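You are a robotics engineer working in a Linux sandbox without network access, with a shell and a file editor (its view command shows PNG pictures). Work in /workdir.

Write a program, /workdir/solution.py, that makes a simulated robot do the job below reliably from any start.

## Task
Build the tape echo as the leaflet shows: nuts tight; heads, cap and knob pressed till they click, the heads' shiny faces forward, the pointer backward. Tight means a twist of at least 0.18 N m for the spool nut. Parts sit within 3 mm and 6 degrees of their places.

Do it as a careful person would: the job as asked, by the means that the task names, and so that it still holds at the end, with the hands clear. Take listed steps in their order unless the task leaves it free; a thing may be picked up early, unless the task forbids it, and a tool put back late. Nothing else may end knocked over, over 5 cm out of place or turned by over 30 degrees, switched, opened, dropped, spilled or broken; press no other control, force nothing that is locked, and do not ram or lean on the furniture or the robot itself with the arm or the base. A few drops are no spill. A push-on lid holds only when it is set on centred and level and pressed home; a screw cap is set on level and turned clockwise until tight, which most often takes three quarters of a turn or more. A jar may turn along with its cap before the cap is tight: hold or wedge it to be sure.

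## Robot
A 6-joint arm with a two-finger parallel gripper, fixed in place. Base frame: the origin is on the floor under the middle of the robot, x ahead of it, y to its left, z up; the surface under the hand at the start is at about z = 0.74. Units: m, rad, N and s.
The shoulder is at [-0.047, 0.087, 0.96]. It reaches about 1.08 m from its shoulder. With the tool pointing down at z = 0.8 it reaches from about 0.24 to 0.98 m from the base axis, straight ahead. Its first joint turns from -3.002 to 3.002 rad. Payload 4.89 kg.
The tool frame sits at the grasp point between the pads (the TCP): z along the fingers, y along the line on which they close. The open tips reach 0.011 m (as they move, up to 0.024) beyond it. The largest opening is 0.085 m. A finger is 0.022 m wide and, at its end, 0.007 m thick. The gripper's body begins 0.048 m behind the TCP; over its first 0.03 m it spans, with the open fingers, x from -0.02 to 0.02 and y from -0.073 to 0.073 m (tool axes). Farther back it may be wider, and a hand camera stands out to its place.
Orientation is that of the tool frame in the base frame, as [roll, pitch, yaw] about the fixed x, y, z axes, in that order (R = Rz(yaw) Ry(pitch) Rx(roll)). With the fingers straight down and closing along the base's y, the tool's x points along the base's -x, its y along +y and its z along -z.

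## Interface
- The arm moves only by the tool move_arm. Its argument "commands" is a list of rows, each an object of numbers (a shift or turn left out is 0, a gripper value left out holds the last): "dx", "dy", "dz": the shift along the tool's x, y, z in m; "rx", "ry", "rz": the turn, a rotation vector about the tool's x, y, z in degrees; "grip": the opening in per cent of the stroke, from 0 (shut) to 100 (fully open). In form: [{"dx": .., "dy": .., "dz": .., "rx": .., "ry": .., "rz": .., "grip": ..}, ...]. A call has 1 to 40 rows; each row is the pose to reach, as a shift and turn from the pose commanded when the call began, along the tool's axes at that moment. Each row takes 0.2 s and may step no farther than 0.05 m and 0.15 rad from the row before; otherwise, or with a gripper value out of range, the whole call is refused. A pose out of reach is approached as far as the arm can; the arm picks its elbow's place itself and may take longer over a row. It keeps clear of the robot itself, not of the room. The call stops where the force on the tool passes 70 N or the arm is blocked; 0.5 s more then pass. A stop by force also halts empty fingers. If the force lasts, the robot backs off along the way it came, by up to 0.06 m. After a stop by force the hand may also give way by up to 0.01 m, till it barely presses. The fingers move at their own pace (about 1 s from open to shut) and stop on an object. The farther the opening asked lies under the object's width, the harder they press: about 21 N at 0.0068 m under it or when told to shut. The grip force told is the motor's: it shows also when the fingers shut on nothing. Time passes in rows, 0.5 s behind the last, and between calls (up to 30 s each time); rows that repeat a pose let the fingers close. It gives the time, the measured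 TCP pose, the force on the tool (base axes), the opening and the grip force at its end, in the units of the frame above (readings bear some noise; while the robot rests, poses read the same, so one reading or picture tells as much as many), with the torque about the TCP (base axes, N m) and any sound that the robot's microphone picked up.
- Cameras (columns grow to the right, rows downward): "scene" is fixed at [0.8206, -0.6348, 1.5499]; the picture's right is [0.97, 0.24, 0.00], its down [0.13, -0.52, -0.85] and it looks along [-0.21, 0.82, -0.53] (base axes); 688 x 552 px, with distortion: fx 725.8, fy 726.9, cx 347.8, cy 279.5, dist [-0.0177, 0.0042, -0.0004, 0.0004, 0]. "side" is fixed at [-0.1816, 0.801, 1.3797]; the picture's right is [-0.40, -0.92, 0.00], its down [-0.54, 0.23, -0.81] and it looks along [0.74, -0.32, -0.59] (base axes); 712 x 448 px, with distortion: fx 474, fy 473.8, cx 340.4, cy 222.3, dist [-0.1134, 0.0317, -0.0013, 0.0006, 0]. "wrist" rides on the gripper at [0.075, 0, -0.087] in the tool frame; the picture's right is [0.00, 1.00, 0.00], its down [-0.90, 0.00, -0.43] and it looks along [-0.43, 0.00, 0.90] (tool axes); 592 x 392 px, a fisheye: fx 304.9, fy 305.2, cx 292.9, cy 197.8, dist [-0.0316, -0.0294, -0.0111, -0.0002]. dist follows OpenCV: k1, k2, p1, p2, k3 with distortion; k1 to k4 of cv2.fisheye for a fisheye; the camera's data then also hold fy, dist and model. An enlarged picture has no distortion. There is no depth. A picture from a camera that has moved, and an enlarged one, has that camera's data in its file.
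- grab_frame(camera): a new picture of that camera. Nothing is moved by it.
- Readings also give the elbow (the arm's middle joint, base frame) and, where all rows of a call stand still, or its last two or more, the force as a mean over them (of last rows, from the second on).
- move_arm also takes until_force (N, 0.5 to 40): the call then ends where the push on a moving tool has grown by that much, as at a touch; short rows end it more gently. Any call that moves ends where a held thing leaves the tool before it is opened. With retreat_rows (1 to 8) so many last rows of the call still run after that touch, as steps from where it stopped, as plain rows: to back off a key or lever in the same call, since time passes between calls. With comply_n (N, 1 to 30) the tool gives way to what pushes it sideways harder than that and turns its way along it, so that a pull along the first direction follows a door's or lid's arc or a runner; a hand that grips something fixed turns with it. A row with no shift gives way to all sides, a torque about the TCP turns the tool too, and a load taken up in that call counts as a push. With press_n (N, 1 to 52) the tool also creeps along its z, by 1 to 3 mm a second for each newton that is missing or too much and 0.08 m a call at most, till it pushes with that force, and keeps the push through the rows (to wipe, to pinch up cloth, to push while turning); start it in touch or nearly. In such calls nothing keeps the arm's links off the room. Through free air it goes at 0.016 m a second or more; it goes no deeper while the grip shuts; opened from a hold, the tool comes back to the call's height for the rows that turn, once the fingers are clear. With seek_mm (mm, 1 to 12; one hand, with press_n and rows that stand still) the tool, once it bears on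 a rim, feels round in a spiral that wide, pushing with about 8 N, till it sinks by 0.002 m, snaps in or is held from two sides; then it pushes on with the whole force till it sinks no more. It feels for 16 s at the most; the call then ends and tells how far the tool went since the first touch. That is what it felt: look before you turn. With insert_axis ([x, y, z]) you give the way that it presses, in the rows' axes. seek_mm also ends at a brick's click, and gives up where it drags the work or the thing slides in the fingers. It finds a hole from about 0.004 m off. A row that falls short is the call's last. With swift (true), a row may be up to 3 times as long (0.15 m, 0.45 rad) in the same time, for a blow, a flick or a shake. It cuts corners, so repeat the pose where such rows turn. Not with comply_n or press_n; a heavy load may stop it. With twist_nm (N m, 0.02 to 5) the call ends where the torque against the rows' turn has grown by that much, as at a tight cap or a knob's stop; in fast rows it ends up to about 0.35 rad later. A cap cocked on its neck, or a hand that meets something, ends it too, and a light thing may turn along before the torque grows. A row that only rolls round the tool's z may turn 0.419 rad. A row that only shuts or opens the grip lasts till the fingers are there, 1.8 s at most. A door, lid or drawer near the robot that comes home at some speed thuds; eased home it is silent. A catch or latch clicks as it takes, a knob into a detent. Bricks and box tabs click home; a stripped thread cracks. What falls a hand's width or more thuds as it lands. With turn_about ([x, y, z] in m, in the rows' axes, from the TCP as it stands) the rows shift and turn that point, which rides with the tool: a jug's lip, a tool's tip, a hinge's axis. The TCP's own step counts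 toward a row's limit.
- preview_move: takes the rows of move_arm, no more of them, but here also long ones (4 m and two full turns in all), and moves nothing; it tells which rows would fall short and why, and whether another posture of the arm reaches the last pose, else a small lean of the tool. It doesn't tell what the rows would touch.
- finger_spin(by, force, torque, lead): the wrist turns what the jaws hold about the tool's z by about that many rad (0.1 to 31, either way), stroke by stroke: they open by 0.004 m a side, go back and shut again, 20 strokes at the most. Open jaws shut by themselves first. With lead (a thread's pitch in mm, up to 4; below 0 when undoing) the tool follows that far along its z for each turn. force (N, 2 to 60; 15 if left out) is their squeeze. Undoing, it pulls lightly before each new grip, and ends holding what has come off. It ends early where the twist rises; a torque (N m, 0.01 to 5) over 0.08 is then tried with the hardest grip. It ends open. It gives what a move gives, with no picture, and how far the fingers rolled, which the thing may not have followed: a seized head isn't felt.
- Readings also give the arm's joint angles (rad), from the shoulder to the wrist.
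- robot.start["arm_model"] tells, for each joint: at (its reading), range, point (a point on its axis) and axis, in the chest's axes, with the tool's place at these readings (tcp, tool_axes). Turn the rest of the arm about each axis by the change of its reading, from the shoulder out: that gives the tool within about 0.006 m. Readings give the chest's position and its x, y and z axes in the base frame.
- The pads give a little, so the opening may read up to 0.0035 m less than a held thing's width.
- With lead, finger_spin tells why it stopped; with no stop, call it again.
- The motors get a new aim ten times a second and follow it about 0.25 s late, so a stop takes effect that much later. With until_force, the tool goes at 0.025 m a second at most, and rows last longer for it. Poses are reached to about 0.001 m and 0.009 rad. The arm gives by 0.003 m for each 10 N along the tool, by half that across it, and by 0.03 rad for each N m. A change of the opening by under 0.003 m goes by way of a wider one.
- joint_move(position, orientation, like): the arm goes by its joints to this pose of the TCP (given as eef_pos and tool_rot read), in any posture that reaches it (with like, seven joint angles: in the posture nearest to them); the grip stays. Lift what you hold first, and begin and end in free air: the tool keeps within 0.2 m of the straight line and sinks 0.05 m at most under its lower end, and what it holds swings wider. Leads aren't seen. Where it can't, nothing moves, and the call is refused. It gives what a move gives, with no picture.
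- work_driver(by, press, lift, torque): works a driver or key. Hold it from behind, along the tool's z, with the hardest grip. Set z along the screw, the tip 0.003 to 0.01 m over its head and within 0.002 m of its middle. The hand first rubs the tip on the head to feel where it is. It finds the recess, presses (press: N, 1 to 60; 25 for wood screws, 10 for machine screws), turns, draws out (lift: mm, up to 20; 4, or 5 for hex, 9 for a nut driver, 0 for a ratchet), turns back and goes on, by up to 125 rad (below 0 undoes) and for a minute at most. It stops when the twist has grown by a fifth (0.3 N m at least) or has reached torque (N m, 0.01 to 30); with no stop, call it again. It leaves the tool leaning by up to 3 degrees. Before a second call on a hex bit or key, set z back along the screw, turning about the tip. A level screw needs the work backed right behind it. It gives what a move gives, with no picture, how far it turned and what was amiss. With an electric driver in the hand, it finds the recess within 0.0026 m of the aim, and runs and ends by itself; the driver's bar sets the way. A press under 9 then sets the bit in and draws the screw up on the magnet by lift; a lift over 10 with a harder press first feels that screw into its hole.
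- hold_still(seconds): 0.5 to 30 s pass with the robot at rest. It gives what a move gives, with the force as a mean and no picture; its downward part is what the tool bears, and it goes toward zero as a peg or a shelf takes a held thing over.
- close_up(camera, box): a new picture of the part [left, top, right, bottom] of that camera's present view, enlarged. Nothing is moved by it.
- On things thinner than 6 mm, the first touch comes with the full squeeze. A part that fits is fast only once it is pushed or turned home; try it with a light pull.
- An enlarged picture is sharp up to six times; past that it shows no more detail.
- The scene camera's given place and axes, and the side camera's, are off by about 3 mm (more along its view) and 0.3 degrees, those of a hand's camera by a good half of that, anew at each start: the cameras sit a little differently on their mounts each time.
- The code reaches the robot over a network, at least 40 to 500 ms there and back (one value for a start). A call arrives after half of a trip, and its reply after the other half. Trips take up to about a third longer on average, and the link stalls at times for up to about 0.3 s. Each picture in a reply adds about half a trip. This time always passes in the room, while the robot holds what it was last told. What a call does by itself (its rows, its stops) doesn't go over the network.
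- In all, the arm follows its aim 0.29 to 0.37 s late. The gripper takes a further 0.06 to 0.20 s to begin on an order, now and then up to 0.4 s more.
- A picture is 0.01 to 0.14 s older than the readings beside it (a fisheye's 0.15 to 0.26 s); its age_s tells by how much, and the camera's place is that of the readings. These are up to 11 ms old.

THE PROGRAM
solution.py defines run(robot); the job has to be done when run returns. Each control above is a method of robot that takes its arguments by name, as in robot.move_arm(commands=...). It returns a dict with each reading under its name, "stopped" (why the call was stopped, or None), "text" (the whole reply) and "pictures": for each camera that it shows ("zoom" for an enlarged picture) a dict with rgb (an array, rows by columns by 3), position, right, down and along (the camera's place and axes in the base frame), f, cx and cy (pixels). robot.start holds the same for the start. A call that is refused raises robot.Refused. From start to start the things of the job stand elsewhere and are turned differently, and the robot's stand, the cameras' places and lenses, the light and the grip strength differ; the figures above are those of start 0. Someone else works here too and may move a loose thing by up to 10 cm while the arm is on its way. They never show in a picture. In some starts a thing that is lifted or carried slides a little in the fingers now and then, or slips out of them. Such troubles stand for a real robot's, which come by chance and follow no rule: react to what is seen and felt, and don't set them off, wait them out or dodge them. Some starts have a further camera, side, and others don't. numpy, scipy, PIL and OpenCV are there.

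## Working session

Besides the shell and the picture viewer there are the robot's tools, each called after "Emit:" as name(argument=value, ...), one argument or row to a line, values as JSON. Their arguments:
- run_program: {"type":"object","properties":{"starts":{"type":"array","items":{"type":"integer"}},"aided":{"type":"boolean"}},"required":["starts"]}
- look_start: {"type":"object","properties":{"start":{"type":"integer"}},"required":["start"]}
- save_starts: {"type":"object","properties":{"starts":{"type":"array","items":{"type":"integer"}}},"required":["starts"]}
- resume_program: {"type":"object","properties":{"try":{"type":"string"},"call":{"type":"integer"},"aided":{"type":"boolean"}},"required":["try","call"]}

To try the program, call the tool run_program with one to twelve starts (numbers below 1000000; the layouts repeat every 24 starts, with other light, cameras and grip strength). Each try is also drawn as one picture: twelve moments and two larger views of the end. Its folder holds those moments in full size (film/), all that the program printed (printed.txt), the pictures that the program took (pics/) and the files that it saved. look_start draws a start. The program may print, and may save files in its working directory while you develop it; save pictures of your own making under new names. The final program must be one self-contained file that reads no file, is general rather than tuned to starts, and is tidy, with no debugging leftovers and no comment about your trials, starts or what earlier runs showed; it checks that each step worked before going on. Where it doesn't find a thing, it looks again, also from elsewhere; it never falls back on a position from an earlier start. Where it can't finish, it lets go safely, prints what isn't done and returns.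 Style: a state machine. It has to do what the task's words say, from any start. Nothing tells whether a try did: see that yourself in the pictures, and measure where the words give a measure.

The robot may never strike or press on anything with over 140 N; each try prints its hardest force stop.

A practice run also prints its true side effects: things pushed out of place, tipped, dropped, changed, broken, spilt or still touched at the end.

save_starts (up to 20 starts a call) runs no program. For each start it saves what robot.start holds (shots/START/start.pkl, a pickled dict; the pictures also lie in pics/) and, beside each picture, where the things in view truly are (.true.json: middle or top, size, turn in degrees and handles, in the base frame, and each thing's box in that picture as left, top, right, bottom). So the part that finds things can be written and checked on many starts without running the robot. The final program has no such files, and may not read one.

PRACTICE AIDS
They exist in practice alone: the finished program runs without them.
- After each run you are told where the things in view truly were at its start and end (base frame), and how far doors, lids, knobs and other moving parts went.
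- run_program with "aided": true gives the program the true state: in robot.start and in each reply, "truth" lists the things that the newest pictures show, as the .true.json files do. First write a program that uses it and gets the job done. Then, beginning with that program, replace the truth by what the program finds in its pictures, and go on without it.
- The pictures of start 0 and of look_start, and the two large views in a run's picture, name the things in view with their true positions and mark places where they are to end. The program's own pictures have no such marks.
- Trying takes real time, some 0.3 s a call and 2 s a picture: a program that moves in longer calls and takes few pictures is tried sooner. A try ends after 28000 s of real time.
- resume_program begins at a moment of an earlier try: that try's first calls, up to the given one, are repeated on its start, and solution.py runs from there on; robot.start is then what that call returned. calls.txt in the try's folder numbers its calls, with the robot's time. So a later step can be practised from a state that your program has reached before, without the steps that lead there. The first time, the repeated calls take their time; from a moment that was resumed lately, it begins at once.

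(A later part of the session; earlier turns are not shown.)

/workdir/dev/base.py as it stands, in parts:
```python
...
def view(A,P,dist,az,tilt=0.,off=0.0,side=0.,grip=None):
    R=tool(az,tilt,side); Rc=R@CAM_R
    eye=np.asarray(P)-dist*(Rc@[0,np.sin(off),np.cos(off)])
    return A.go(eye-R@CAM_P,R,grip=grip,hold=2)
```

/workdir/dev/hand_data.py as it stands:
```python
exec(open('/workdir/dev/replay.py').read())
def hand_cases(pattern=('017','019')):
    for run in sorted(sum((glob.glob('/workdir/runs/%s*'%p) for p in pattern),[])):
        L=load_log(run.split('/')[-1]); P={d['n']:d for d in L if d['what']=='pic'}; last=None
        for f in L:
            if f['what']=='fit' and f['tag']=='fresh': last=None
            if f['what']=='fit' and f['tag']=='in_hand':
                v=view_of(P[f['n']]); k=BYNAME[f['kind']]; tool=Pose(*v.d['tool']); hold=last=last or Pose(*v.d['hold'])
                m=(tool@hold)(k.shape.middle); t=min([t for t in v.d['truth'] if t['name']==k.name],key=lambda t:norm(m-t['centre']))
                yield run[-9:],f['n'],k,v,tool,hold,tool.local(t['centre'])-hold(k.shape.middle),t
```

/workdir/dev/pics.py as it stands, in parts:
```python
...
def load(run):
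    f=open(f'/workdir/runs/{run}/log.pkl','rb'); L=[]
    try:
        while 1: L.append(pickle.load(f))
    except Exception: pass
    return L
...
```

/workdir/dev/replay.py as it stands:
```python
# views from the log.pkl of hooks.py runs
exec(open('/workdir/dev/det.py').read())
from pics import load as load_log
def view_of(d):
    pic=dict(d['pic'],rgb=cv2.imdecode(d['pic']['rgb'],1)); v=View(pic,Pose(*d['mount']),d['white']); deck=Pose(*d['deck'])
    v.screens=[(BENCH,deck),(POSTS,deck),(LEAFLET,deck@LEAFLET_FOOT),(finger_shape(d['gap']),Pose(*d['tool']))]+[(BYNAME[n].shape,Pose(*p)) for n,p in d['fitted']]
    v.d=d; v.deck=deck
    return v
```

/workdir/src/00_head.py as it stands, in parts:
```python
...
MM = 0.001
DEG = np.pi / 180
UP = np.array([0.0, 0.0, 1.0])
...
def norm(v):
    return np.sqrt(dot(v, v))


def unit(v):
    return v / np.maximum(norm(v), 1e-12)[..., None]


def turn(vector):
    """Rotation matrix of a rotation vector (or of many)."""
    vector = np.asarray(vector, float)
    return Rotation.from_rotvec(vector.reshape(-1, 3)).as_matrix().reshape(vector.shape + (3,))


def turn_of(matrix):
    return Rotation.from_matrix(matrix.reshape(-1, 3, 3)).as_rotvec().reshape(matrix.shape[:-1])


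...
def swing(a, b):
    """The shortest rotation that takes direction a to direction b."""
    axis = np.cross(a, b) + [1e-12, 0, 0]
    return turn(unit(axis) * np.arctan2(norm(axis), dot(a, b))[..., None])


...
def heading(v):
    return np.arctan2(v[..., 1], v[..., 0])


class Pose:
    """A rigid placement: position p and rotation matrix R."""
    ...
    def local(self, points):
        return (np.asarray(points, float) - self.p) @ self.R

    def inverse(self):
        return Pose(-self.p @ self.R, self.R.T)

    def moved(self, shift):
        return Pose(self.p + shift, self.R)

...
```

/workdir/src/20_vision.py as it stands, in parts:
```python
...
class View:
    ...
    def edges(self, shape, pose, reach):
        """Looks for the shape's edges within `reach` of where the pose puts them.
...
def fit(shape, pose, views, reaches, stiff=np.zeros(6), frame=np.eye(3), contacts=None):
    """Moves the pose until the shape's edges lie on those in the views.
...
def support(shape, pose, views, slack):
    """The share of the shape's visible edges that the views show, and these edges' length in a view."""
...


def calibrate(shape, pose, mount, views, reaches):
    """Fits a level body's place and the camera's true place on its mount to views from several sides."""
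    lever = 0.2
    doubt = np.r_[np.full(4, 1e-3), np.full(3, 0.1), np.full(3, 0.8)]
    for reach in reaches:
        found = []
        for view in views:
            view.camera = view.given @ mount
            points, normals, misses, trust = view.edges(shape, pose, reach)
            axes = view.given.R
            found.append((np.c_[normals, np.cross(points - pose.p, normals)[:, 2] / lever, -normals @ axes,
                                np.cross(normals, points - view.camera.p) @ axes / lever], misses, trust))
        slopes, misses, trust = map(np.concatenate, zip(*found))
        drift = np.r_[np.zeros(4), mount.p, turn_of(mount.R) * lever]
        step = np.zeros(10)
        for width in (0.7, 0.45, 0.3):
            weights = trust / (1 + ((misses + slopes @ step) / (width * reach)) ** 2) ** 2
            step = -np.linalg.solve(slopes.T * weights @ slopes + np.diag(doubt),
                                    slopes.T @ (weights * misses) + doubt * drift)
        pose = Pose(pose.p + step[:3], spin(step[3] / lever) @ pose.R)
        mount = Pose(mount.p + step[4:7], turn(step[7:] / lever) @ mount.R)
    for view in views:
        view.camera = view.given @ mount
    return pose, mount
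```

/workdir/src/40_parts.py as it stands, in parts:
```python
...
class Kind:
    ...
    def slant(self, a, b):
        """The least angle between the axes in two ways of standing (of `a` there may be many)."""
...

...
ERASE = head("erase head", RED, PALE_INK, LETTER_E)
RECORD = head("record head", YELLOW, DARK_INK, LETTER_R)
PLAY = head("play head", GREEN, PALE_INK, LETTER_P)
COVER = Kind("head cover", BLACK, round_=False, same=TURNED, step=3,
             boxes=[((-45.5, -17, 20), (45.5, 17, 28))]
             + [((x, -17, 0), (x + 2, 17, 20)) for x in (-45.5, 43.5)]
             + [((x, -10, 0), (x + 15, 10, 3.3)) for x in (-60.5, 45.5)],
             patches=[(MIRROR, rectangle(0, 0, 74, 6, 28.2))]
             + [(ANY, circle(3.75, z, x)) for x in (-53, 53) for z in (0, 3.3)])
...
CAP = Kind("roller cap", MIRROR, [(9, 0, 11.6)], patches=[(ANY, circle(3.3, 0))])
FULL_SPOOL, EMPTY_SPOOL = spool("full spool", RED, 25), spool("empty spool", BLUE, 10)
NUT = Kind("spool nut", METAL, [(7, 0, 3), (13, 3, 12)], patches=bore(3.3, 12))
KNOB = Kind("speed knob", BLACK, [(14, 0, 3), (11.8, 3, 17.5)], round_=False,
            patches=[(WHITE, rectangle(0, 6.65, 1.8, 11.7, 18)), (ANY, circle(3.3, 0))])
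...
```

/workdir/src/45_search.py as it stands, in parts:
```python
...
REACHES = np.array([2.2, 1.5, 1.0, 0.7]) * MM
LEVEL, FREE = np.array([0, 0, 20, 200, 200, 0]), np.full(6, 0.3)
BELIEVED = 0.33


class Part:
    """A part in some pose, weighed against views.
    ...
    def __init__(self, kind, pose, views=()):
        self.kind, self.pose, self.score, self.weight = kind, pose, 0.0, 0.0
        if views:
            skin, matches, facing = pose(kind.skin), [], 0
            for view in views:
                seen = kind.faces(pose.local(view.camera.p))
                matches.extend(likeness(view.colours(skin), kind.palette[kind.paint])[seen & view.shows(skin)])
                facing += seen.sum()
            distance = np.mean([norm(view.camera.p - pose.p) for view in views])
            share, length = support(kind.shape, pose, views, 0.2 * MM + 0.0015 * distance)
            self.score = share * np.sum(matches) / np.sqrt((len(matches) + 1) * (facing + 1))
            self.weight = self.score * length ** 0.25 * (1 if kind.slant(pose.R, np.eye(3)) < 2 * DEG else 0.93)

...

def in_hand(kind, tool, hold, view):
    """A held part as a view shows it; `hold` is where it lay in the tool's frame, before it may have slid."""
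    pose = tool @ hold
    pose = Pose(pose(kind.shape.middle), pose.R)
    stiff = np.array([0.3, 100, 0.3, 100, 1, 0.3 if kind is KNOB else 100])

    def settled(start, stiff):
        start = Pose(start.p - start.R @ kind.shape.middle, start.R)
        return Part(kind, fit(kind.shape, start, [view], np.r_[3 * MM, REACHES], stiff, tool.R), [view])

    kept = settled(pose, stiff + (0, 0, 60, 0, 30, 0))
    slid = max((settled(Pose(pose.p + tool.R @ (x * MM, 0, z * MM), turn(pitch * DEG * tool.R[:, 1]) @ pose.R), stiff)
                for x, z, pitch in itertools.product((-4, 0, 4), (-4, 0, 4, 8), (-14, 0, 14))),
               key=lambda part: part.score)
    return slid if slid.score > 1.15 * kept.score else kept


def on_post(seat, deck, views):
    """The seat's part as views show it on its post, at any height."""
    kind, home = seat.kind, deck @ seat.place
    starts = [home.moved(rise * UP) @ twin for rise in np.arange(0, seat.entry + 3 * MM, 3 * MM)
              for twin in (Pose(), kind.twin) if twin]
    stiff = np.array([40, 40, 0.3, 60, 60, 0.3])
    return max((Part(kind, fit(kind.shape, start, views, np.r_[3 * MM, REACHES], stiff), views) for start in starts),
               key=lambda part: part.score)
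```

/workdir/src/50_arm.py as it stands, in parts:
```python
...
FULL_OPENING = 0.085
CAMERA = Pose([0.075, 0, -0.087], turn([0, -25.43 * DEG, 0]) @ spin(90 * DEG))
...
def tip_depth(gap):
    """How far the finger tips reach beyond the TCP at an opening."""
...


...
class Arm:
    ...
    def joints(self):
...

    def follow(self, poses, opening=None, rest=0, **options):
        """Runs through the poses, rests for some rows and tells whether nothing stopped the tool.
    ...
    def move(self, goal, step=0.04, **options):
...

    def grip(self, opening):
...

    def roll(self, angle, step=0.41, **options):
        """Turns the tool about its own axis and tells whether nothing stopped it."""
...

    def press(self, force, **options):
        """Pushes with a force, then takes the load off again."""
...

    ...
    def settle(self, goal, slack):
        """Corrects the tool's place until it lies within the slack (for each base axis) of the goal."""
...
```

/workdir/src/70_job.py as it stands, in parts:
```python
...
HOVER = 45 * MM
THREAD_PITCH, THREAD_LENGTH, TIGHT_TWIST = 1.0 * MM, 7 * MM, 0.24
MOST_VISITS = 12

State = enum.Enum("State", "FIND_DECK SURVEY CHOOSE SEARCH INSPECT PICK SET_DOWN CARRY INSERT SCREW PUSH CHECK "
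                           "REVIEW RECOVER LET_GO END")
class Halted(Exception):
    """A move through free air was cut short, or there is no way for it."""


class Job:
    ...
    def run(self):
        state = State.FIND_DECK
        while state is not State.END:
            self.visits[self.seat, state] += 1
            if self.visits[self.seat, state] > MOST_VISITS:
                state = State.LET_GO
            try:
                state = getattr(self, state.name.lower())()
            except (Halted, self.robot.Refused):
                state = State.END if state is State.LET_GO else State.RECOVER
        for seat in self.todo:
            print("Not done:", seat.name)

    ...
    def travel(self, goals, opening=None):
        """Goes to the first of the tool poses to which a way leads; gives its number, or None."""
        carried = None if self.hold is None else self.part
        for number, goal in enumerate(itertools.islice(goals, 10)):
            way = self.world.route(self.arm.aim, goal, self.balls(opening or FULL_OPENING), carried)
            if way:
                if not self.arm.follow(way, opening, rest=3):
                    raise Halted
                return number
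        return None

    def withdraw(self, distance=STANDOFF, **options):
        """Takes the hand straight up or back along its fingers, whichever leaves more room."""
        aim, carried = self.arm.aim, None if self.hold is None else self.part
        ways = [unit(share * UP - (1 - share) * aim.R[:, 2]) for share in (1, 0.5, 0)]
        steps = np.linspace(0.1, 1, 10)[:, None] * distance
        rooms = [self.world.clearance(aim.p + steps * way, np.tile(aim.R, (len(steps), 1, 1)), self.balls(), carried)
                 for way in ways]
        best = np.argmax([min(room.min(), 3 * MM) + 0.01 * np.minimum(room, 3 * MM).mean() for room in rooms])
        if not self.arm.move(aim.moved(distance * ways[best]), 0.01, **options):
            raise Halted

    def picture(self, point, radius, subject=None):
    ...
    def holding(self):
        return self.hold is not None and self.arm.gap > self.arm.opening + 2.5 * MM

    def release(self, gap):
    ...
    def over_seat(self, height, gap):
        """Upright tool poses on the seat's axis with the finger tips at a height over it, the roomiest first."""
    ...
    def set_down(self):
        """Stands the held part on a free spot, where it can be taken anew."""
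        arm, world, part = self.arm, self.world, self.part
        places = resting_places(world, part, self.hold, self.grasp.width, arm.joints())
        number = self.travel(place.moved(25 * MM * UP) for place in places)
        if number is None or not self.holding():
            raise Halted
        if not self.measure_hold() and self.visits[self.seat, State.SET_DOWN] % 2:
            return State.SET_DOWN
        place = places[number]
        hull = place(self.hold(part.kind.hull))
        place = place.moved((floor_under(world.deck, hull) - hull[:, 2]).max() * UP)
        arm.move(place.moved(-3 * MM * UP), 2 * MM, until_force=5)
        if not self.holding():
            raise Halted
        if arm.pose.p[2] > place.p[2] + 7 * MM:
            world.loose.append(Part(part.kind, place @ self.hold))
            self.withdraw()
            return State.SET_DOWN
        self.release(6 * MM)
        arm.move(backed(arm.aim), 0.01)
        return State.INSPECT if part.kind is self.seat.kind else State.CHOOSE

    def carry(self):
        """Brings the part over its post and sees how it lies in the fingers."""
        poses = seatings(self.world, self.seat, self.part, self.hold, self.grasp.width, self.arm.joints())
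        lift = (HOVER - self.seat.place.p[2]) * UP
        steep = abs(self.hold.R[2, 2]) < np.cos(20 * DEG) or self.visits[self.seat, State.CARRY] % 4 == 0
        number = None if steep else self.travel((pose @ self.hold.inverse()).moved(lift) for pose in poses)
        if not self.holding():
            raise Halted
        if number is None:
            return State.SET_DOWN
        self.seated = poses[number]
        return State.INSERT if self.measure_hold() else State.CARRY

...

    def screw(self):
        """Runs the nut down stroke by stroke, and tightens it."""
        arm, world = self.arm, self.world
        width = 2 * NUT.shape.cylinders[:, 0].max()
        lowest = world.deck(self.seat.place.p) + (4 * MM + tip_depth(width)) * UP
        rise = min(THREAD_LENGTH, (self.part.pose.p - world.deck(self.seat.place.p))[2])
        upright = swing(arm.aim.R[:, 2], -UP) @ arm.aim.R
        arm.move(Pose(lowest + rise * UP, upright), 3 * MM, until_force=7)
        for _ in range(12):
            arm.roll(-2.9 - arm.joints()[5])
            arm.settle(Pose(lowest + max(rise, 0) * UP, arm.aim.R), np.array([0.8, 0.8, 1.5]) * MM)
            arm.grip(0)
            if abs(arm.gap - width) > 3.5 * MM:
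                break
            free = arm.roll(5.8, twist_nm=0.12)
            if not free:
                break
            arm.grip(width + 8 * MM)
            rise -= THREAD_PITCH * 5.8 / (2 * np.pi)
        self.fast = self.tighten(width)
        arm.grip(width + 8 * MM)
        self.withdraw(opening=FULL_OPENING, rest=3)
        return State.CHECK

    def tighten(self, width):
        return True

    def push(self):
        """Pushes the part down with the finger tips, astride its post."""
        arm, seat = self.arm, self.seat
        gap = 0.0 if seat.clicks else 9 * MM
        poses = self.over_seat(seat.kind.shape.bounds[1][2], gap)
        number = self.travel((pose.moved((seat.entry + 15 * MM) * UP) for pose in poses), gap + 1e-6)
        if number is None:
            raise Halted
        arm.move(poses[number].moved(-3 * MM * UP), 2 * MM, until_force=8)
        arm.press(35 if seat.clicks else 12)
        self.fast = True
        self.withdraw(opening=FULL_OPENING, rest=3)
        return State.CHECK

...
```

```bash
cd /workdir; python3 - <<'E'
import json,glob
f=sorted(glob.glob('shots/0/**/*.true.json',recursive=True))[0]
d=json.load(open(f)); 
for t in (d if isinstance(d,list) else d.get('things',d)): print({k:v for k,v in t.items() if k not in('box',)}) if t['name'] not in ('guide roller','spool nut') else None
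E
grep -n "NUT" runs/019_start14/log.txt | head -40; tail -30 runs/019_start14/printed.txt | cut -c1-300
```

```text
{'name': 'head cover', 'centre': [0.418, 0.792, 0.761], 'size': [0.12, 0.034, 0.028], 'yaw': 128.0, 'tilt': 7, 'foot_top_z': [0.74, 0.782]}
{'name': 'capstan sleeve', 'centre': [0.809, 0.173, 0.749], 'size': [0.016, 0.015, 0.018], 'yaw': -30.0, 'tilt': 0, 'foot_top_z': [0.74, 0.758]}
{'name': 'pinch roller', 'centre': [0.733, 0.338, 0.76], 'size': [0.031, 0.029, 0.016], 'yaw': -165.0, 'tilt': 0, 'foot_top_z': [0.752, 0.768]}
{'name': 'full spool', 'centre': [0.269, 0.676, 0.755], 'size': [0.058, 0.055, 0.013], 'yaw': -151.0, 'tilt': 19, 'foot_top_z': [0.738, 0.772]}
{'name': 'empty spool', 'centre': [0.781, 0.414, 0.758], 'size': [0.058, 0.055, 0.013], 'yaw': -45.0, 'tilt': 0, 'foot_top_z': [0.752, 0.765]}
{'name': 'erase head', 'centre': [0.593, 0.346, 0.756], 'size': [0.018, 0.022, 0.021], 'yaw': 100.0, 'tilt': 27, 'foot_top_z': [0.74, 0.772]}
{'name': 'record head', 'centre': [0.504, 0.73, 0.762], 'size': [0.018, 0.022, 0.021], 'yaw': 126.0, 'tilt': 0, 'foot_top_z': [0.752, 0.773]}
{'name': 'play head', 'centre': [0.499, 0.824, 0.75], 'size': [0.018, 0.022, 0.021], 'yaw': -133.0, 'tilt': 0, 'foot_top_z': [0.74, 0.761]}
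{'name': 'roller cap', 'centre': [0.837, 0.265, 0.759], 'size': [0.018, 0.018, 0.014], 'yaw': 133.0, 'tilt': 0, 'foot_top_z': [0.752, 0.765]}
{'name': 'speed knob', 'centre': [0.878, 0.293, 0.761], 'size': [0.028, 0.027, 0.018], 'yaw': 48.0, 'tilt': 0, 'foot_top_z': [0.752, 0.77]}
134:NUT 1 start turned 0 stop q6 0.47 g 19.6 heard 
139:NUT 1 twist 0.10 turned -1.0 stop q6 -1.49 g 19.2 heard 
144:NUT 1 twist 0.14 turned -1.0 stop q6 -1.49 g 20.0 heard 
149:NUT 1 twist 0.17 turned 2.0 stop q6 -1.43 g 20.0 heard 
154:NUT 1 twist 0.20 turned 5.0 stop q6 -1.37 g 19.7 heard 
159:NUT 1 twist 0.23 turned 7.0 stop q6 -1.32 g 19.2 heard 
164:NUT 1 twist 0.26 turned 10.0 stop q6 -1.27 g 19.5 heard 
169:NUT 1 twist 0.30 turned 13.0 stop q6 -1.20 g 19.6 heard 
174:NUT 1 twist 0.35 turned 15.0 - q6 -0.36 g 20.0 heard 
179:NUT 1 medium turned 16.0 - q6 1.00 g 19.6 heard 
184:NUT 1 fast turned 17.0 - q6 2.90 g 19.8 heard 
189:NUT 1 fast turned 19.0 - q6 2.90 g 19.7 heard 
193:NUT 1 spin 0.30 turned 19.0 - q6 0.50 g 0.1 heard 
297:NUT 2 start turned 0 stop q6 0.36 g 19.7 heard 
301:NUT 2 spin 0.19 turned 14.0 stop q6 -1.31 g 0.0 heard 
305:NUT 2 spin 0.22 turned 15.0 stop q6 -1.25 g 0.2 heard 
310:NUT 2 fast turned 17.0 - q6 2.90 g 20.1 heard 
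315:NUT 2 fast turned 19.0 - q6 2.90 g 19.5 heard 
320:NUT 2 fast turned 20.0 - q6 2.90 g 19.9 heard 
325:NUT 2 twist 0.18 turned 20.0 stop q6 -1.19 g 19.7 heard 
330:NUT 2 twist 0.21 turned 20.0 stop q6 -1.18 g 19.3 heard 
335:NUT 2 twist 0.24 turned 20.0 stop q6 -1.17 g 19.9 heard 
340:NUT 2 twist 0.30 turned 20.0 stop q6 -1.15 g 19.7 heard 
FIND_DECK SURVEY . ins pic car ins SCREW che . ins pic car ins SCREW che REVIEW real 1042 s
```

```bash
cd /workdir; cp -r src /tmp/src_before; python3 - <<'E'
import re
def sub(f,a,b):
    s=open(f).read(); assert s.count(a)==1,(f,a,s.count(a)); open(f,'w').write(s.replace(a,b))
sub('src/20_vision.py','''def calibrate(''','''def evenness(shape, pose, view, slack):
    """How well a view shows the shape's edges in their worst direction, against all of them."""
    _, normals, misses, trust = view.edges(shape, pose, 1.5 * slack)
    shown = trust * np.exp(-0.5 * (misses / slack) ** 2)
    weights = np.cos(heading(normals @ view.camera.R) - np.arange(8)[:, None] * np.pi / 8) ** 6
    share = (shown.sum() + 0.1) / (len(shown) + 1)
    return ((weights @ shown / share + 1) / (weights.sum(1) + 1)).min()


def calibrate(''')
sub('src/45_search.py','''            share, length = support(kind.shape, pose, views, 0.2 * MM + 0.0015 * distance)
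''','''            slack, slant = 0.2 * MM + 0.0015 * distance, kind.slant(pose.R, np.eye(3))
            share, length = support(kind.shape, pose, views, slack)
            if slant > 45 * DEG:  # any straight edge of the bench has the flanks of a lying part, but not its ends
                share *= min(1, 0.3 + np.mean([evenness(kind.shape, pose, view, slack) for view in views]))
''')
sub('src/45_search.py','''(1 if kind.slant(pose.R, np.eye(3)) < 2 * DEG else 0.93)''','''(1 if slant < 2 * DEG else 0.93)''')
s=open('src/45_search.py').read()
a=s.index('def in_hand('); b=s.index('def on_post(')
s=s[:a]+'''def in_hand(kind, tool, hold, view):
    """A held part as a view shows it; `hold` is where it lay in the tool's frame, before it may have slid.

    One picture tells the distance only roughly, and rounded edges make a part look farther than it is. So
    the part is taken to have slid along the fingers, unless the distance clearly speaks against that.
    """
    pose = tool @ hold
    middle = pose(kind.shape.middle)
    ray = unit(middle - view.camera.p)
    stiff = np.array([0.1, 5, 0.1, 100, 3, 0.3 if kind is KNOB else 100])

    def settled(shift, pitch):
        R = turn(pitch * DEG * tool.R[:, 1]) @ pose.R
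        start = Pose(middle + shift * MM - R @ kind.shape.middle, R)
        return Part(kind, fit(kind.shape, start, [view], np.r_[3 * MM, REACHES], stiff, tool.R), [view])

    kept = max((settled(depth * ray, 0) for depth in (0, 3)), key=lambda part: part.score)
    slid = max((settled(tool.R @ (x, 0, z), pitch) for x, z, pitch in
                itertools.product((-5, -1, 3), (-3, 1, 5, 9), (-14, 0, 14))), key=lambda part: part.score)
    best = slid if slid.score > 1.15 * kept.score else kept
    excess = (best.middle() - middle) @ tool.R[:, 0] / (ray @ tool.R[:, 0])
    best.pose = best.pose.moved(-ray * (excess if -2.5 * MM < excess < 6.5 * MM else 2 * MM))
    return best


'''+s[b:]
open('src/45_search.py','w').write(s)
E
cat > dev/hand_test.py <<'E'
exec(open('/workdir/dev/hand_data.py').read())
out=collections.defaultdict(list)
for run,n,k,v,tool,hold,tr,t in hand_cases():
    p=in_hand(k,tool,hold,v); h=tool.inverse()@p.pose; d=h(k.shape.middle)-hold(k.shape.middle)
    out[k.name].append('%s/%d(%.1f %.1f %.1f p%.0f s%.2f|%.1f %.1f %.1f)'%(run.split('t')[-1],n,*d/MM,(turn_of(h.R@hold.R.T))[1]/DEG,p.score,*tr/MM))
for k,r in out.items(): print(k,'\n   ',' '.join(r))
E
python3 dev/hand_test.py
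```

```text
full spool 
    0/24(-0.0 0.6 0.9 p0 s0.81|0.4 0.1 -0.0) 0/25(-0.0 0.4 0.9 p-0 s0.78|0.1 -0.5 -0.6) 17/98(0.0 0.9 0.2 p-0 s0.84|0.1 0.1 -0.8) 2/81(-0.0 -0.7 0.1 p-0 s0.87|0.0 -0.2 -0.8) 9/23(-0.0 -0.2 -0.0 p-0 s0.90|0.3 0.1 -1.4) 14/23(0.0 0.1 0.3 p-0 s0.89|0.2 0.1 -0.3) 6/23(-0.0 0.7 1.5 p-0 s0.86|0.1 0.0 0.6) 7/23(-0.0 0.0 0.5 p-0 s0.90|0.4 -0.3 -0.5) 8/23(-0.0 -0.6 0.9 p-0 s0.84|0.4 -0.5 -0.0)
empty spool 
    0/30(-0.0 -0.1 1.6 p-0 s0.83|0.4 0.4 1.2) 17/103(-0.0 0.8 0.4 p-0 s0.77|-0.6 -0.3 -0.0) 2/86(-0.0 -0.2 -1.9 p-0 s0.89|-0.3 -0.0 -2.8) 9/28(-0.0 -0.1 -0.2 p-0 s0.88|0.0 0.3 -1.0) 14/33(0.0 -0.4 -0.1 p-0 s0.85|-0.0 0.3 -0.5) 14/34(-0.0 -0.3 0.3 p-0 s0.82|0.4 0.1 -1.3) 6/34(0.0 -0.8 -0.4 p-0 s0.78|-0.1 -0.6 0.0) 7/33(-0.0 0.6 1.0 p-0 s0.80|0.7 0.5 -0.5) 8/42(0.0 0.1 0.3 p-0 s0.85|1.3 0.1 0.1)
spool nut 
    0/35(-0.0 -0.2 -0.0 p-0 s0.82|0.1 -0.3 -0.1) 0/40(0.0 0.2 0.0 p-0 s0.82|0.6 -0.0 -0.4) 0/44(-0.0 0.4 -0.2 p0 s0.81|-0.5 -0.3 -0.5) 17/108(0.0 0.5 1.1 p-0 s0.81|0.4 -0.1 -1.1) 17/113(-0.0 0.2 0.6 p0 s0.71|-1.2 -0.1 -0.7) 2/91(0.0 -0.5 0.2 p0 s0.76|0.0 -0.3 -0.4) 2/96(0.0 0.1 0.1 p-0 s0.78|1.0 0.2 -1.4) 9/33(-0.0 0.1 -0.2 p-0 s0.87|-0.1 0.5 -1.0) 9/38(-0.0 -0.0 -0.6 p0 s0.89|0.2 0.1 -0.7) 14/28(0.0 -0.3 -0.3 p0 s0.81|-0.6 0.1 -0.9) 14/39(0.0 -0.4 0.3 p0 s0.85|0.6 -0.0 -0.3) 6/29(0.0 -0.0 0.3 p0 s0.85|-0.9 -0.3 0.3) 6/40(0.0 0.7 0.6 p0 s0.72|1.1 -0.2 0.6) 7/28(-0.0 -0.4 -0.1 p0 s0.85|0.0 -0.3 -0.1) 7/42(-0.0 0.4 1.2 p0 s0.65|0.1 -0.3 -0.3) 8/36(0.0 -0.3 -0.7 p0 s0.85|0.3 -0.3 0.1) 8/52(-0.0 -0.6 0.8 p-1 s0.66|-0.2 0.1 -0.0) 8/56(-0.0 0.0 -0.6 p0 s0.75|0.0 0.2 0.2)
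speed knob 
    0/49(0.0 0.1 -0.8 p1 s0.73|-0.1 0.5 -0.1) 17/118(-0.0 0.1 -0.8 p1 s0.71|-1.2 -0.0 -0.4) 2/102(0.0 -0.3 -0.7 p-1 s0.50|-1.2 0.1 0.7) 2/106(0.0 0.1 -0.3 p1 s0.77|0.2 0.2 -0.6) 9/43(-0.0 0.3 1.2 p0 s0.77|-0.2 -0.2 -1.2)
erase head 
    0/55(0.0 -0.1 -1.1 p1 s0.81|0.0 0.3 -0.1) 0/59(-0.0 0.0 -1.0 p0 s0.76|0.6 0.1 -0.7) 17/23(0.0 0.3 -0.9 p0 s0.79|-0.8 -0.7 -0.2) 17/24(-0.0 0.1 -1.1 p0 s0.71|-0.5 0.0 -0.1) 17/25(-0.0 0.2 -1.1 p1 s0.64|-0.9 -0.2 -0.2) 17/26(-0.0 0.3 -0.8 p0 s0.75|-0.3 -0.3 -0.7) 17/27(0.0 0.0 -1.4 p1 s0.63|-1.2 -0.4 -0.1) 17/28(0.0 -0.1 -1.3 p1 s0.81|-1.0 0.1 -1.0) 17/32(0.0 0.0 0.3 p0 s0.78|-0.7 0.2 -0.8) 2/23(0.0 -0.6 0.3 p1 s0.71|0.5 -0.7 -0.9) 9/48(-0.0 -0.2 0.0 p0 s0.81|-0.4 0.0 -1.5)
record head 
    0/64(0.0 0.2 -1.2 p-0 s0.68|-0.3 0.3 -0.3) 17/38(0.0 0.1 0.1 p-1 s0.83|-1.5 0.0 0.4) 17/39(-0.0 0.2 0.4 p-1 s0.83|-1.3 -0.4 -0.2) 17/43(0.0 0.2 1.9 p0 s0.66|0.0 0.5 -1.2) 2/28(-0.0 -0.0 -0.1 p1 s0.84|-0.3 -0.1 -1.3) 9/53(-0.0 -0.6 0.3 p0 s0.70|0.1 -0.4 -1.0) 9/54(0.0 -0.3 0.4 p0 s0.61|0.4 -0.0 -1.1)
play head 
    0/69(-0.0 0.2 -0.8 p0 s0.75|-0.2 -0.3 -0.9) 0/70(0.0 0.3 -0.9 p0 s0.74|-0.5 0.3 -1.2) 17/48(-0.0 0.2 4.0 p0 s0.55|0.1 -0.0 1.8) 17/49(0.0 0.1 3.8 p0 s0.72|0.4 0.3 1.8) 17/50(-0.0 0.1 3.9 p1 s0.35|0.4 0.1 2.1) 17/51(0.0 0.3 4.1 p-0 s0.65|-0.1 0.5 2.1) 17/52(2.8 0.1 0.4 p0 s0.43|0.3 -0.2 2.2) 2/33(-0.0 -0.2 0.9 p1 s0.66|0.8 0.2 -0.3) 9/59(-0.0 -0.7 0.6 p0 s0.75|-0.1 -0.2 -0.6)
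head cover 
    0/76(0.0 0.4 2.8 p0 s0.66|1.1 0.2 0.4) 0/77(0.0 0.3 2.8 p0 s0.66|1.1 0.1 0.5) 17/58(-0.0 0.3 3.2 p0 s0.62|1.8 -0.3 -0.8) 17/59(-0.0 0.3 2.8 p0 s0.61|1.8 -0.4 -0.5) 2/39(-0.0 -0.5 1.0 p0 s0.63|0.6 0.3 -0.4) 2/40(-0.0 -0.8 1.6 p0 s0.69|0.3 0.5 -0.6) 9/65(0.0 -0.4 1.8 p0 s0.75|0.9 -0.2 -0.7)
guide roller 
    0/82(-0.0 -0.3 0.4 p0 s0.32|0.3 0.3 -0.0) 0/87(0.0 0.2 1.1 p0 s0.54|0.2 0.5 0.2) 0/92(0.0 -0.0 -0.8 p0 s0.53|-0.1 0.4 -0.0) 17/64(-0.0 0.6 0.2 p-0 s0.36|-0.6 -0.2 -1.4) 17/69(0.0 0.6 -1.5 p-0 s0.35|-1.8 0.4 -0.5) 17/74(0.0 0.7 -0.3 p-0 s0.47|-0.5 -0.6 -0.7) 2/46(0.0 -0.1 -2.6 p1 s0.22|0.2 -0.2 -3.2) 2/51(-0.0 -0.8 1.1 p-1 s0.43|0.3 -0.5 -0.9) 2/56(-0.0 0.2 -0.2 p0 s0.30|0.1 -0.1 -1.0) 9/70(-0.0 0.4 -0.1 p-0 s0.39|0.2 -0.0 -0.9) 9/76(0.0 0.3 0.3 p0 s0.76|-0.9 0.2 -0.3) 9/80(-0.0 0.3 0.2 p-0 s0.50|0.5 0.1 -0.4) 9/85(0.0 -0.5 1.4 p-0 s0.70|0.9 0.5 -0.3) 9/89(0.0 0.2 -0.3 p-0 s0.42|-0.0 -0.2 -1.2)
capstan sleeve 
    0/97(0.0 -0.3 1.4 p0 s0.79|1.0 0.3 -0.6) 17/79(-0.0 0.4 0.3 p0 s0.53|-0.3 0.3 -0.4) 2/62(-0.0 -0.5 -0.1 p0 s0.51|0.1 -0.6 -0.5) 2/66(0.0 -0.3 -0.4 p-0 s0.66|0.8 -0.1 -1.1) 9/94(0.0 -0.2 -0.7 p-0 s0.66|-0.1 0.4 -1.1)
pinch roller 
    0/102(-0.0 -0.2 -0.2 p0 s0.82|-0.7 -0.1 0.5) 17/84(-0.0 0.9 -0.2 p-0 s0.78|-1.1 0.3 -0.3) 17/88(-0.0 0.5 0.8 p-0 s0.77|-1.2 0.2 -0.7) 2/71(0.0 0.0 -0.2 p-0 s0.84|-0.0 -0.3 -1.2) 9/99(-0.0 0.5 0.1 p-0 s0.83|0.0 0.5 -1.0)
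roller cap 
    0/107(0.0 -0.2 0.9 p-0 s0.63|-0.1 0.5 -1.1) 17/93(0.0 0.4 1.1 p-0 s0.58|-0.9 -0.0 -1.5) 2/76(-0.0 -0.2 -0.2 p-0 s0.63|-0.0 -0.5 -2.1) 9/104(0.0 -0.1 -0.0 p-0 s0.74|0.6 0.2 -1.6)
```

```bash
cd /workdir; cat > /tmp/hand3.py <<'E'
exec(open('/workdir/dev/hand_data.py').read())
rows=collections.defaultdict(list)
for run,n,k,v,tool,hold,tr,t in hand_cases():
    ray=unit(hold(k.shape.middle)-CAMERA.p); start=tool@hold
    st=np.array([0.1,5,0.1,100,3,.3 if k is KNOB else 100])
    c=[Part(k,fit(k.shape,start.moved(tool.R@(ray*a+UP*z)*MM),[v],np.r_[3*MM,REACHES,.7*MM],st,tool.R),[v]) for a in (0,3) for z in (0,3)]
    p=max(c,key=lambda p:p.score); d=tool.local(p.middle())-hold(k.shape.middle)
    rows[k.name.split()[-1] if k in(ERASE,RECORD,PLAY,FULL_SPOOL,EMPTY_SPOOL) else k.name].append(np.r_[d/MM,tr/MM,ray,p.score])
A=[]
for k,r in rows.items():
    r=np.array(r); d,tr,ray=r[:,:3],r[:,3:6],r[:,6:9]; b=np.median((d-tr)[:,0]/ray[:,0]); x=d[:,0]-b*ray[:,0]
    rms=lambda e:'%.2f/%.1f'%(np.sqrt((e**2).mean()),np.abs(e).max())
    print(k.ljust(15),len(r),'bias %.1f'%b,'fixed',rms(tr[:,0]),'free',rms(x-tr[:,0]),'half',rms(.5*x-tr[:,0]),'.7',rms(.7*x-tr[:,0]),'| y0',rms(tr[:,1]),'y',rms(d[:,1]-tr[:,1]),'y/3',rms(d[:,1]/3-tr[:,1]),'z err %.1f'%np.median(d[:,2]-b*ray[:,2]-tr[:,2]))
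E
python3 /tmp/hand3.py
```

```text
spool           18 bias 1.0 fixed 0.45/1.3 free 0.44/1.3 half 0.40/1.3 .7 0.41/1.3 | y0 0.30/0.6 y 0.52/1.1 y/3 0.30/0.6 z err 0.6
spool nut       18 bias 0.6 fixed 0.59/1.2 free 0.66/1.4 half 0.58/1.2 .7 0.60/1.2 | y0 0.24/0.5 y 0.42/0.8 y/3 0.26/0.5 z err 0.5
speed knob      5 bias 1.9 fixed 0.78/1.2 free 0.83/1.4 half 0.67/1.0 .7 0.71/1.1 | y0 0.28/0.5 y 0.40/0.5 y/3 0.31/0.5 z err 0.5
head            27 bias 1.9 fixed 0.65/1.5 free 0.83/1.7 half 0.49/1.1 .7 0.59/1.4 | y0 0.31/0.7 y 0.36/1.0 y/3 0.30/0.8 z err 1.2
head cover      7 bias 3.0 fixed 1.22/1.8 free 0.30/0.7 half 0.62/1.0 .7 0.41/0.7 | y0 0.32/0.5 y 0.66/1.3 y/3 0.42/0.8 z err 0.9
guide roller    14 bias 1.1 fixed 0.66/1.8 free 0.58/1.3 half 0.55/1.6 .7 0.54/1.4 | y0 0.34/0.6 y 0.56/1.2 y/3 0.38/0.8 z err 0.3
capstan sleeve  5 bias 1.7 fixed 0.59/1.0 free 1.19/2.3 half 0.73/1.2 .7 0.90/1.6 | y0 0.40/0.6 y 0.44/0.7 y/3 0.39/0.5 z err -0.3
pinch roller    5 bias 0.5 fixed 0.79/1.2 free 0.47/1.0 half 0.59/1.1 .7 0.53/1.1 | y0 0.32/0.5 y 0.30/0.5 y/3 0.20/0.3 z err 1.2
roller cap      4 bias 2.4 fixed 0.54/0.9 free 0.76/1.1 half 0.46/0.6 .7 0.55/0.8 | y0 0.36/0.5 y 0.45/0.7 y/3 0.38/0.6 z err 1.5
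```

```bash
cd /workdir; python3 - <<'E'
def sub(f,a,b):
    s=open(f).read(); assert s.count(a)==1,(f,a,s.count(a)); open(f,'w').write(s.replace(a,b))
sub('src/45_search.py','''    One picture tells the distance only roughly, and rounded edges make a part look farther than it is. So
    the part is taken to have slid along the fingers, unless the distance clearly speaks against that.
''','''    One picture tells the distance only roughly, so a small shift across the fingers counts by half.
''')
sub('src/45_search.py','''    excess = (best.middle() - middle) @ tool.R[:, 0] / (ray @ tool.R[:, 0])
    best.pose = best.pose.moved(-ray * (excess if -2.5 * MM < excess < 6.5 * MM else 2 * MM))
    return best
''','''    shift = (best.middle() - middle - LOOKS_FARTHER.get(kind, 1) * MM * ray) @ tool.R
    shift -= np.clip(shift[0] / 2, -MM, MM) * (ray @ tool.R) / (ray @ tool.R[:, 0])
    best.pose = best.pose.moved(middle + tool.R @ (shift * (1, 0, 1)) - best.middle())
    return best
''')
sub('src/45_search.py','''BELIEVED = 0.33
''','''BELIEVED = 0.33
# By how many mm rounded edges make a part in the hand look farther away than it is.
LOOKS_FARTHER = {ERASE: 2.5, RECORD: 2.5, PLAY: 2.5, COVER: 3, CAP: 2.5, KNOB: 2}
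''')
J='src/70_job.py'
sub(J,'''THREAD_PITCH, THREAD_LENGTH, TIGHT_TWIST = 1.0 * MM, 7 * MM, 0.24
''','''NUT_WIDTH, THREAD_PITCH, THREAD_LENGTH = 26 * MM, 1.0 * MM, 7 * MM
# In N m: a nut has come down; it is tight with a good margin; it is tight if the pads slip before that.
SNUG_TWIST, TIGHT_TWISTS = 0.12, (0.35, 0.26, 0.22, 0.22)
''')
sub(J,'''    """A move through free air was cut short, or there is no way for it."""''','''    """A move through free air was cut short, there is no way for it, or the part has left the hand."""''')
sub(J,'''            except (Halted, self.robot.Refused):''','''            except (Halted, ValueError, self.robot.Refused):''')
sub(J,'''                if not self.arm.follow(way, opening, rest=3):
                    raise Halted
                return number''','''                self.insist(self.arm.follow(way, opening, rest=3))
                return number''')
sub(J,'''        if not self.arm.move(aim.moved(distance * ways[best]), 0.01, **options):
            raise Halted
''','''        self.insist(self.arm.move(aim.moved(distance * ways[best]), 0.01, **options))
''')
sub(J,'''        return self.hold is not None and self.arm.gap > self.arm.opening + 2.5 * MM
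''','''        return self.hold is not None and self.arm.gap > 9 * MM

    def insist(self, condition=True):
        """Halts unless the condition holds and the part, if one was taken, is still in the hand."""
        if not condition or (self.hold is not None and not self.holding()):
            raise Halted
''')
sub(J,'''        if number is None or not self.holding():
            raise Halted
''','''        self.insist(number is not None)
''')
sub(J,'''until_force=5)
        if not self.holding():
            raise Halted
''','''until_force=5)
        self.insist()
''')
sub(J,'''        if not self.holding():
            raise Halted
        if number is None:
            return State.SET_DOWN''','''        if number is None:
            return State.SET_DOWN''')
sub(J,'''            if not self.holding():
                raise Halted
            if self.rise() < low:
                break
            smooth = False
            if self.rise() > seat.entry - 2.5 * MM:
                arm.press(10, seek_mm=4, insert_axis=(-UP @ arm.aim.R).tolist())
            else:
                arm.press(10)
''','''            self.insist()
            if self.rise() < low:
                break
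            smooth = False
            arm.press(10, seek_mm=4, insert_axis=(-UP @ arm.aim.R).tolist())
''')
sub(J,'''        if number is None:
            raise Halted
        arm.move(poses[number]''','''        self.insist(number is not None)
        arm.move(poses[number]''')
s=open(J).read()
a=s.index('    def screw(self):'); b=s.index('    def push(self):')
s=s[:a]+'''    def screw(self):
        """Runs the nut down stroke by stroke, and turns it slowly on until it resists as a tight one does."""
        arm, home = self.arm, self.world.deck(self.seat.place.p)
        rise = min(THREAD_LENGTH, (self.part.middle() - home - NUT.shape.middle)[2])
        lowest, wide = home + (4 * MM + tip_depth(NUT_WIDTH)) * UP, NUT_WIDTH + 8 * MM

        def take(wrist):
            arm.grip(wide)
            arm.roll(wrist - arm.joints()[5])
            arm.settle(Pose(lowest + max(rise, 0) * UP, arm.aim.R), np.array([0.8, 0.8, 1.5]) * MM)
            arm.grip(0)
            return abs(arm.gap - NUT_WIDTH) < 3.5 * MM

        def resists(twist):
            return take(-1.5) and not arm.roll(1.5, 0.04, twist_nm=float(max(twist - arm.torque[2], SNUG_TWIST)))

        if norm(arm.aim.p - lowest) > 30 * MM:
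            self.insist(self.travel(self.over_seat(45 * MM, wide), wide) is not None)
        arm.move(Pose(lowest + rise * UP, swing(arm.aim.R[:, 2], -UP) @ arm.aim.R), 3 * MM, until_force=7)
        self.fast = False
        for _ in range(12):
            if self.fast or not take(-2.9):
                break
            self.fast = not arm.roll(5.8, twist_nm=SNUG_TWIST) and any(map(resists, TIGHT_TWISTS))
            rise -= THREAD_PITCH * 5.8 / (2 * np.pi)
        arm.grip(wide)
        self.withdraw(opening=FULL_OPENING, rest=3)
        return State.CHECK

'''+s[b:]
open(J,'w').write(s)
E
grep -n "SCREW" -A42 runs/019_start7/log.txt | cut -c1-200 | sed -n 1,48p
```

```text
101:SCREW spool nut [real 203 s, robot 148 s]
102-    149.3 move_ comma=1 until=7 -> [-77.5, 45.0, 52.3] F [-0.1, -0.1, 0.1] Tz -0.01 gap 33.8 g 0.1 q6 -0.21 
103-    151.6 move_ comma=7 -> [-77.3, 45.3, 52.4] F [-0.1, -0.7, -0.7] Tz -0.01 gap 33.8 g 0.0 q6 -2.90 
104-    152.7 move_ comma=1 -> [-78.1, 46.1, 52.3] F [-0.6, -0.6, 0.2] Tz -0.02 gap 33.8 g 0.0 q6 -2.90 
105-    154.2 move_ comma=1 -> [-77.8, 45.8, 52.3] F [0.03, -1.09, 0.11] Tz 0.01 gap 24.8 g 27.1 q6 -2.90 
106-    158.9 move_ comma=15 twist=0.12 -> [-78.2, 46.0, 51.7] F [0.0, -2.9, -1.2] Tz 0.03 gap 24.8 g 27.0 q6 2.90 
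107-    161.1 move_ comma=1 -> [-79.0, 46.7, 52.4] F [0.17, -0.55, -0.41] Tz 0.0 gap 34.0 g 0.0 q6 2.90 
108-    165.0 move_ comma=15 -> [-78.0, 46.0, 52.7] F [0.9, 0.3, 0.2] Tz 0.01 gap 34.0 g 0.1 q6 -2.90 
109-    166.5 move_ comma=1 -> [-77.9, 45.9, 52.8] F [-0.04, -0.3, 0.1] Tz 0.01 gap 25.5 g 26.6 q6 -2.90 
110-    170.4 move_ comma=15 twist=0.12 -> [-78.2, 45.3, 51.9] F [-3.3, -0.7, -0.4] Tz 0.04 gap 24.8 g 27.2 q6 2.91 
111-    171.9 move_ comma=1 -> [-77.7, 45.9, 52.8] F [-0.87, -0.17, -0.24] Tz 0.03 gap 34.1 g 0.0 q6 2.90 
112-    175.8 move_ comma=15 -> [-78.0, 46.5, 52.8] F [-0.3, -0.9, -0.3] Tz 0.01 gap 34.1 g 0.0 q6 -2.90 
113-    176.9 move_ comma=1 -> [-78.7, 45.7, 50.6] F [0.1, -0.8, 0.5] Tz 0.03 gap 34.1 g 0.1 q6 -2.90 
114-    178.4 move_ comma=1 -> [-78.4, 45.7, 50.9] F [-0.19, -0.77, 0.27] Tz -0.02 gap 25.6 g 26.5 q6 -2.90 
115-    183.2 move_ comma=15 twist=0.12 -> [-78.5, 45.5, 50.0] F [-0.6, -1.2, -1.9] Tz -0.03 gap 25.6 g 26.9 q6 2.90 
116-    185.3 move_ comma=1 -> [-78.5, 45.7, 50.9] F [0.06, 0.17, -0.78] Tz -0.03 gap 33.5 g 0.0 q6 2.90 
117-    189.2 move_ comma=15 -> [-78.2, 46.1, 50.7] F [0.4, 0.2, -0.2] Tz 0.04 gap 33.5 g 0.0 q6 -2.90 
118-    190.8 move_ comma=1 -> [-78.2, 46.0, 50.8] F [-0.05, -0.54, -0.17] Tz 0.0 gap 26.0 g 27.1 q6 -2.90 
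119-    195.5 move_ comma=15 twist=0.12 -> [-78.0, 46.0, 50.1] F [0.3, -0.2, -2.8] Tz -0.02 gap 26.0 g 26.7 q6 2.90 
120-    197.9 move_ comma=1 -> [-78.2, 45.9, 51.0] F [-0.15, -0.16, -1.11] Tz 0.0 gap 34.0 g 0.0 q6 2.90 
121-    201.9 move_ comma=15 -> [-78.1, 46.0, 50.6] F [-0.4, 0.0, 0.3] Tz -0.03 gap 34.0 g 0.1 q6 -2.90 
122-    203.0 move_ comma=1 -> [-78.2, 46.1, 49.7] F [0.2, -0.1, -1.1] Tz -0.03 gap 34.0 g 0.1 q6 -2.90 
123-    204.5 move_ comma=1 -> [-78.0, 46.0, 49.9] F [0.01, -0.58, 0.22] Tz 0.01 gap 25.4 g 27.0 q6 -2.90 
124-    209.2 move_ comma=15 twist=0.12 -> [-78.2, 45.9, 48.8] F [0.7, 0.1, -2.2] Tz 0.02 gap 25.4 g 26.6 q6 2.90 
125-    212.0 move_ comma=1 -> [-78.2, 46.0, 49.9] F [-0.05, 0.15, -0.56] Tz 0.0 gap 33.2 g 0.1 q6 2.90 
126-    215.9 move_ comma=15 -> [-78.3, 46.0, 49.0] F [-0.4, 0.1, -0.7] Tz -0.02 gap 33.2 g 0.0 q6 -2.90 
127-    217.4 move_ comma=1 -> [-78.2, 46.0, 49.0] F [-0.03, -0.39, 0.29] Tz -0.01 gap 24.5 g 27.3 q6 -2.90 
128-    222.2 move_ comma=15 twist=0.12 -> [-78.2, 45.9, 48.4] F [0.3, 0.4, -3.6] Tz -0.02 gap 24.5 g 26.4 q6 2.90 
129-    224.7 move_ comma=1 -> [-78.2, 45.8, 49.1] F [0.0, -0.14, -0.67] Tz -0.01 gap 33.8 g 0.1 q6 2.90 
130-    228.6 move_ comma=15 -> [-78.2, 45.9, 49.5] F [0.6, -0.2, 0.1] Tz 0.0 gap 33.8 g 0.2 q6 -2.90 
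131-    229.7 move_ comma=1 -> [-77.9, 45.5, 47.4] F [0.3, 1.7, -0.2] Tz -0.01 gap 33.8 g 0.1 q6 -2.90 
132-    231.2 move_ comma=1 -> [-78.2, 45.6, 47.6] F [0.22, 0.61, 0.06] Tz 0.0 gap 25.6 g 26.8 q6 -2.90 
133-    234.0 move_ comma=15 twist=0.12 -> [-77.9, 45.9, 47.1] F [-0.7, 0.7, 0.5] Tz -0.12 gap 24.8 g 26.6 q6 0.25 stopped in row 10: the torque grew by the amount asked; the commanded pose is now the
134-NUT 1 start turned 0 stop q6 0.25 g 26.6 heard 
135-    236.4 move_ comma=1 -> [-78.0, 46.0, 47.1] F [-0.28, -0.2, -0.1] Tz 0.0 gap 34.2 g 0.1 q6 0.25 
136-    238.3 move_ comma=5 -> [-78.0, 45.8, 47.1] F [-0.2, -1.1, -1.1] Tz -0.02 gap 34.2 g 0.1 q6 -1.51 
137-    239.8 move_ comma=1 -> [-78.2, 45.5, 47.2] F [-0.98, -0.17, 0.43] Tz 0.03 gap 25.4 g 26.6 q6 -1.51 
138-    240.9 move_ comma=39 twist=0.1 -> [-78.2, 45.5, 47.2] F [-0.1, 0.5, 0.6] Tz -0.04 gap 25.2 g 26.8 q6 -1.50 stopped in row 2: the torque grew by the amount asked; the commanded pose is now the 
139-NUT 1 twist 0.10 turned 1.0 stop q6 -1.50 g 26.8 heard 
140-    242.9 move_ comma=1 -> [-78.2, 45.5, 47.2] F [-0.12, -0.04, -0.08] Tz 0.0 gap 34.2 g 0.1 q6 -1.50 
141-    244.0 move_ comma=1 -> [-78.2, 45.5, 47.2] F [-0.3, 0.6, 0.2] Tz 0.0 gap 34.2 g 0.1 q6 -1.50 
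142-    245.5 move_ comma=1 -> [-78.2, 45.5, 47.3] F [0.26, 0.01, -0.02] Tz -0.02 gap 25.1 g 26.6 q6 -1.50 
143-    247.6 move_ comma=39 twist=0.14 -> [-78.2, 45.5, 47.2] F [-0.4, 0.6, 1.3] Tz -0.06 gap 25.1 g 27.0 q6 -1.42 stopped in row 4: the torque grew by the amount asked; the commanded pose is now the
--
274:SCREW spool nut [real 738 s, robot 449 s]
275-    449.8 move_ comma=1 until=7 -> [78.9, 45.9, 52.2] F [1.1, -0.3, 0.7] Tz 0.03 gap 33.8 g 0.0 q6 0.86 
276-    452.7 move_ comma=10 -> [78.5, 46.5, 52.3] F [-0.8, 0.4, 0.3] Tz 0.04 gap 33.8 g 0.1 q6 -2.91 
277-    454.2 move_ comma=1 -> [78.5, 46.7, 52.3] F [-0.11, 0.35, -0.08] Tz 0.04 gap 24.8 g 27.2 q6 -2.91 
```

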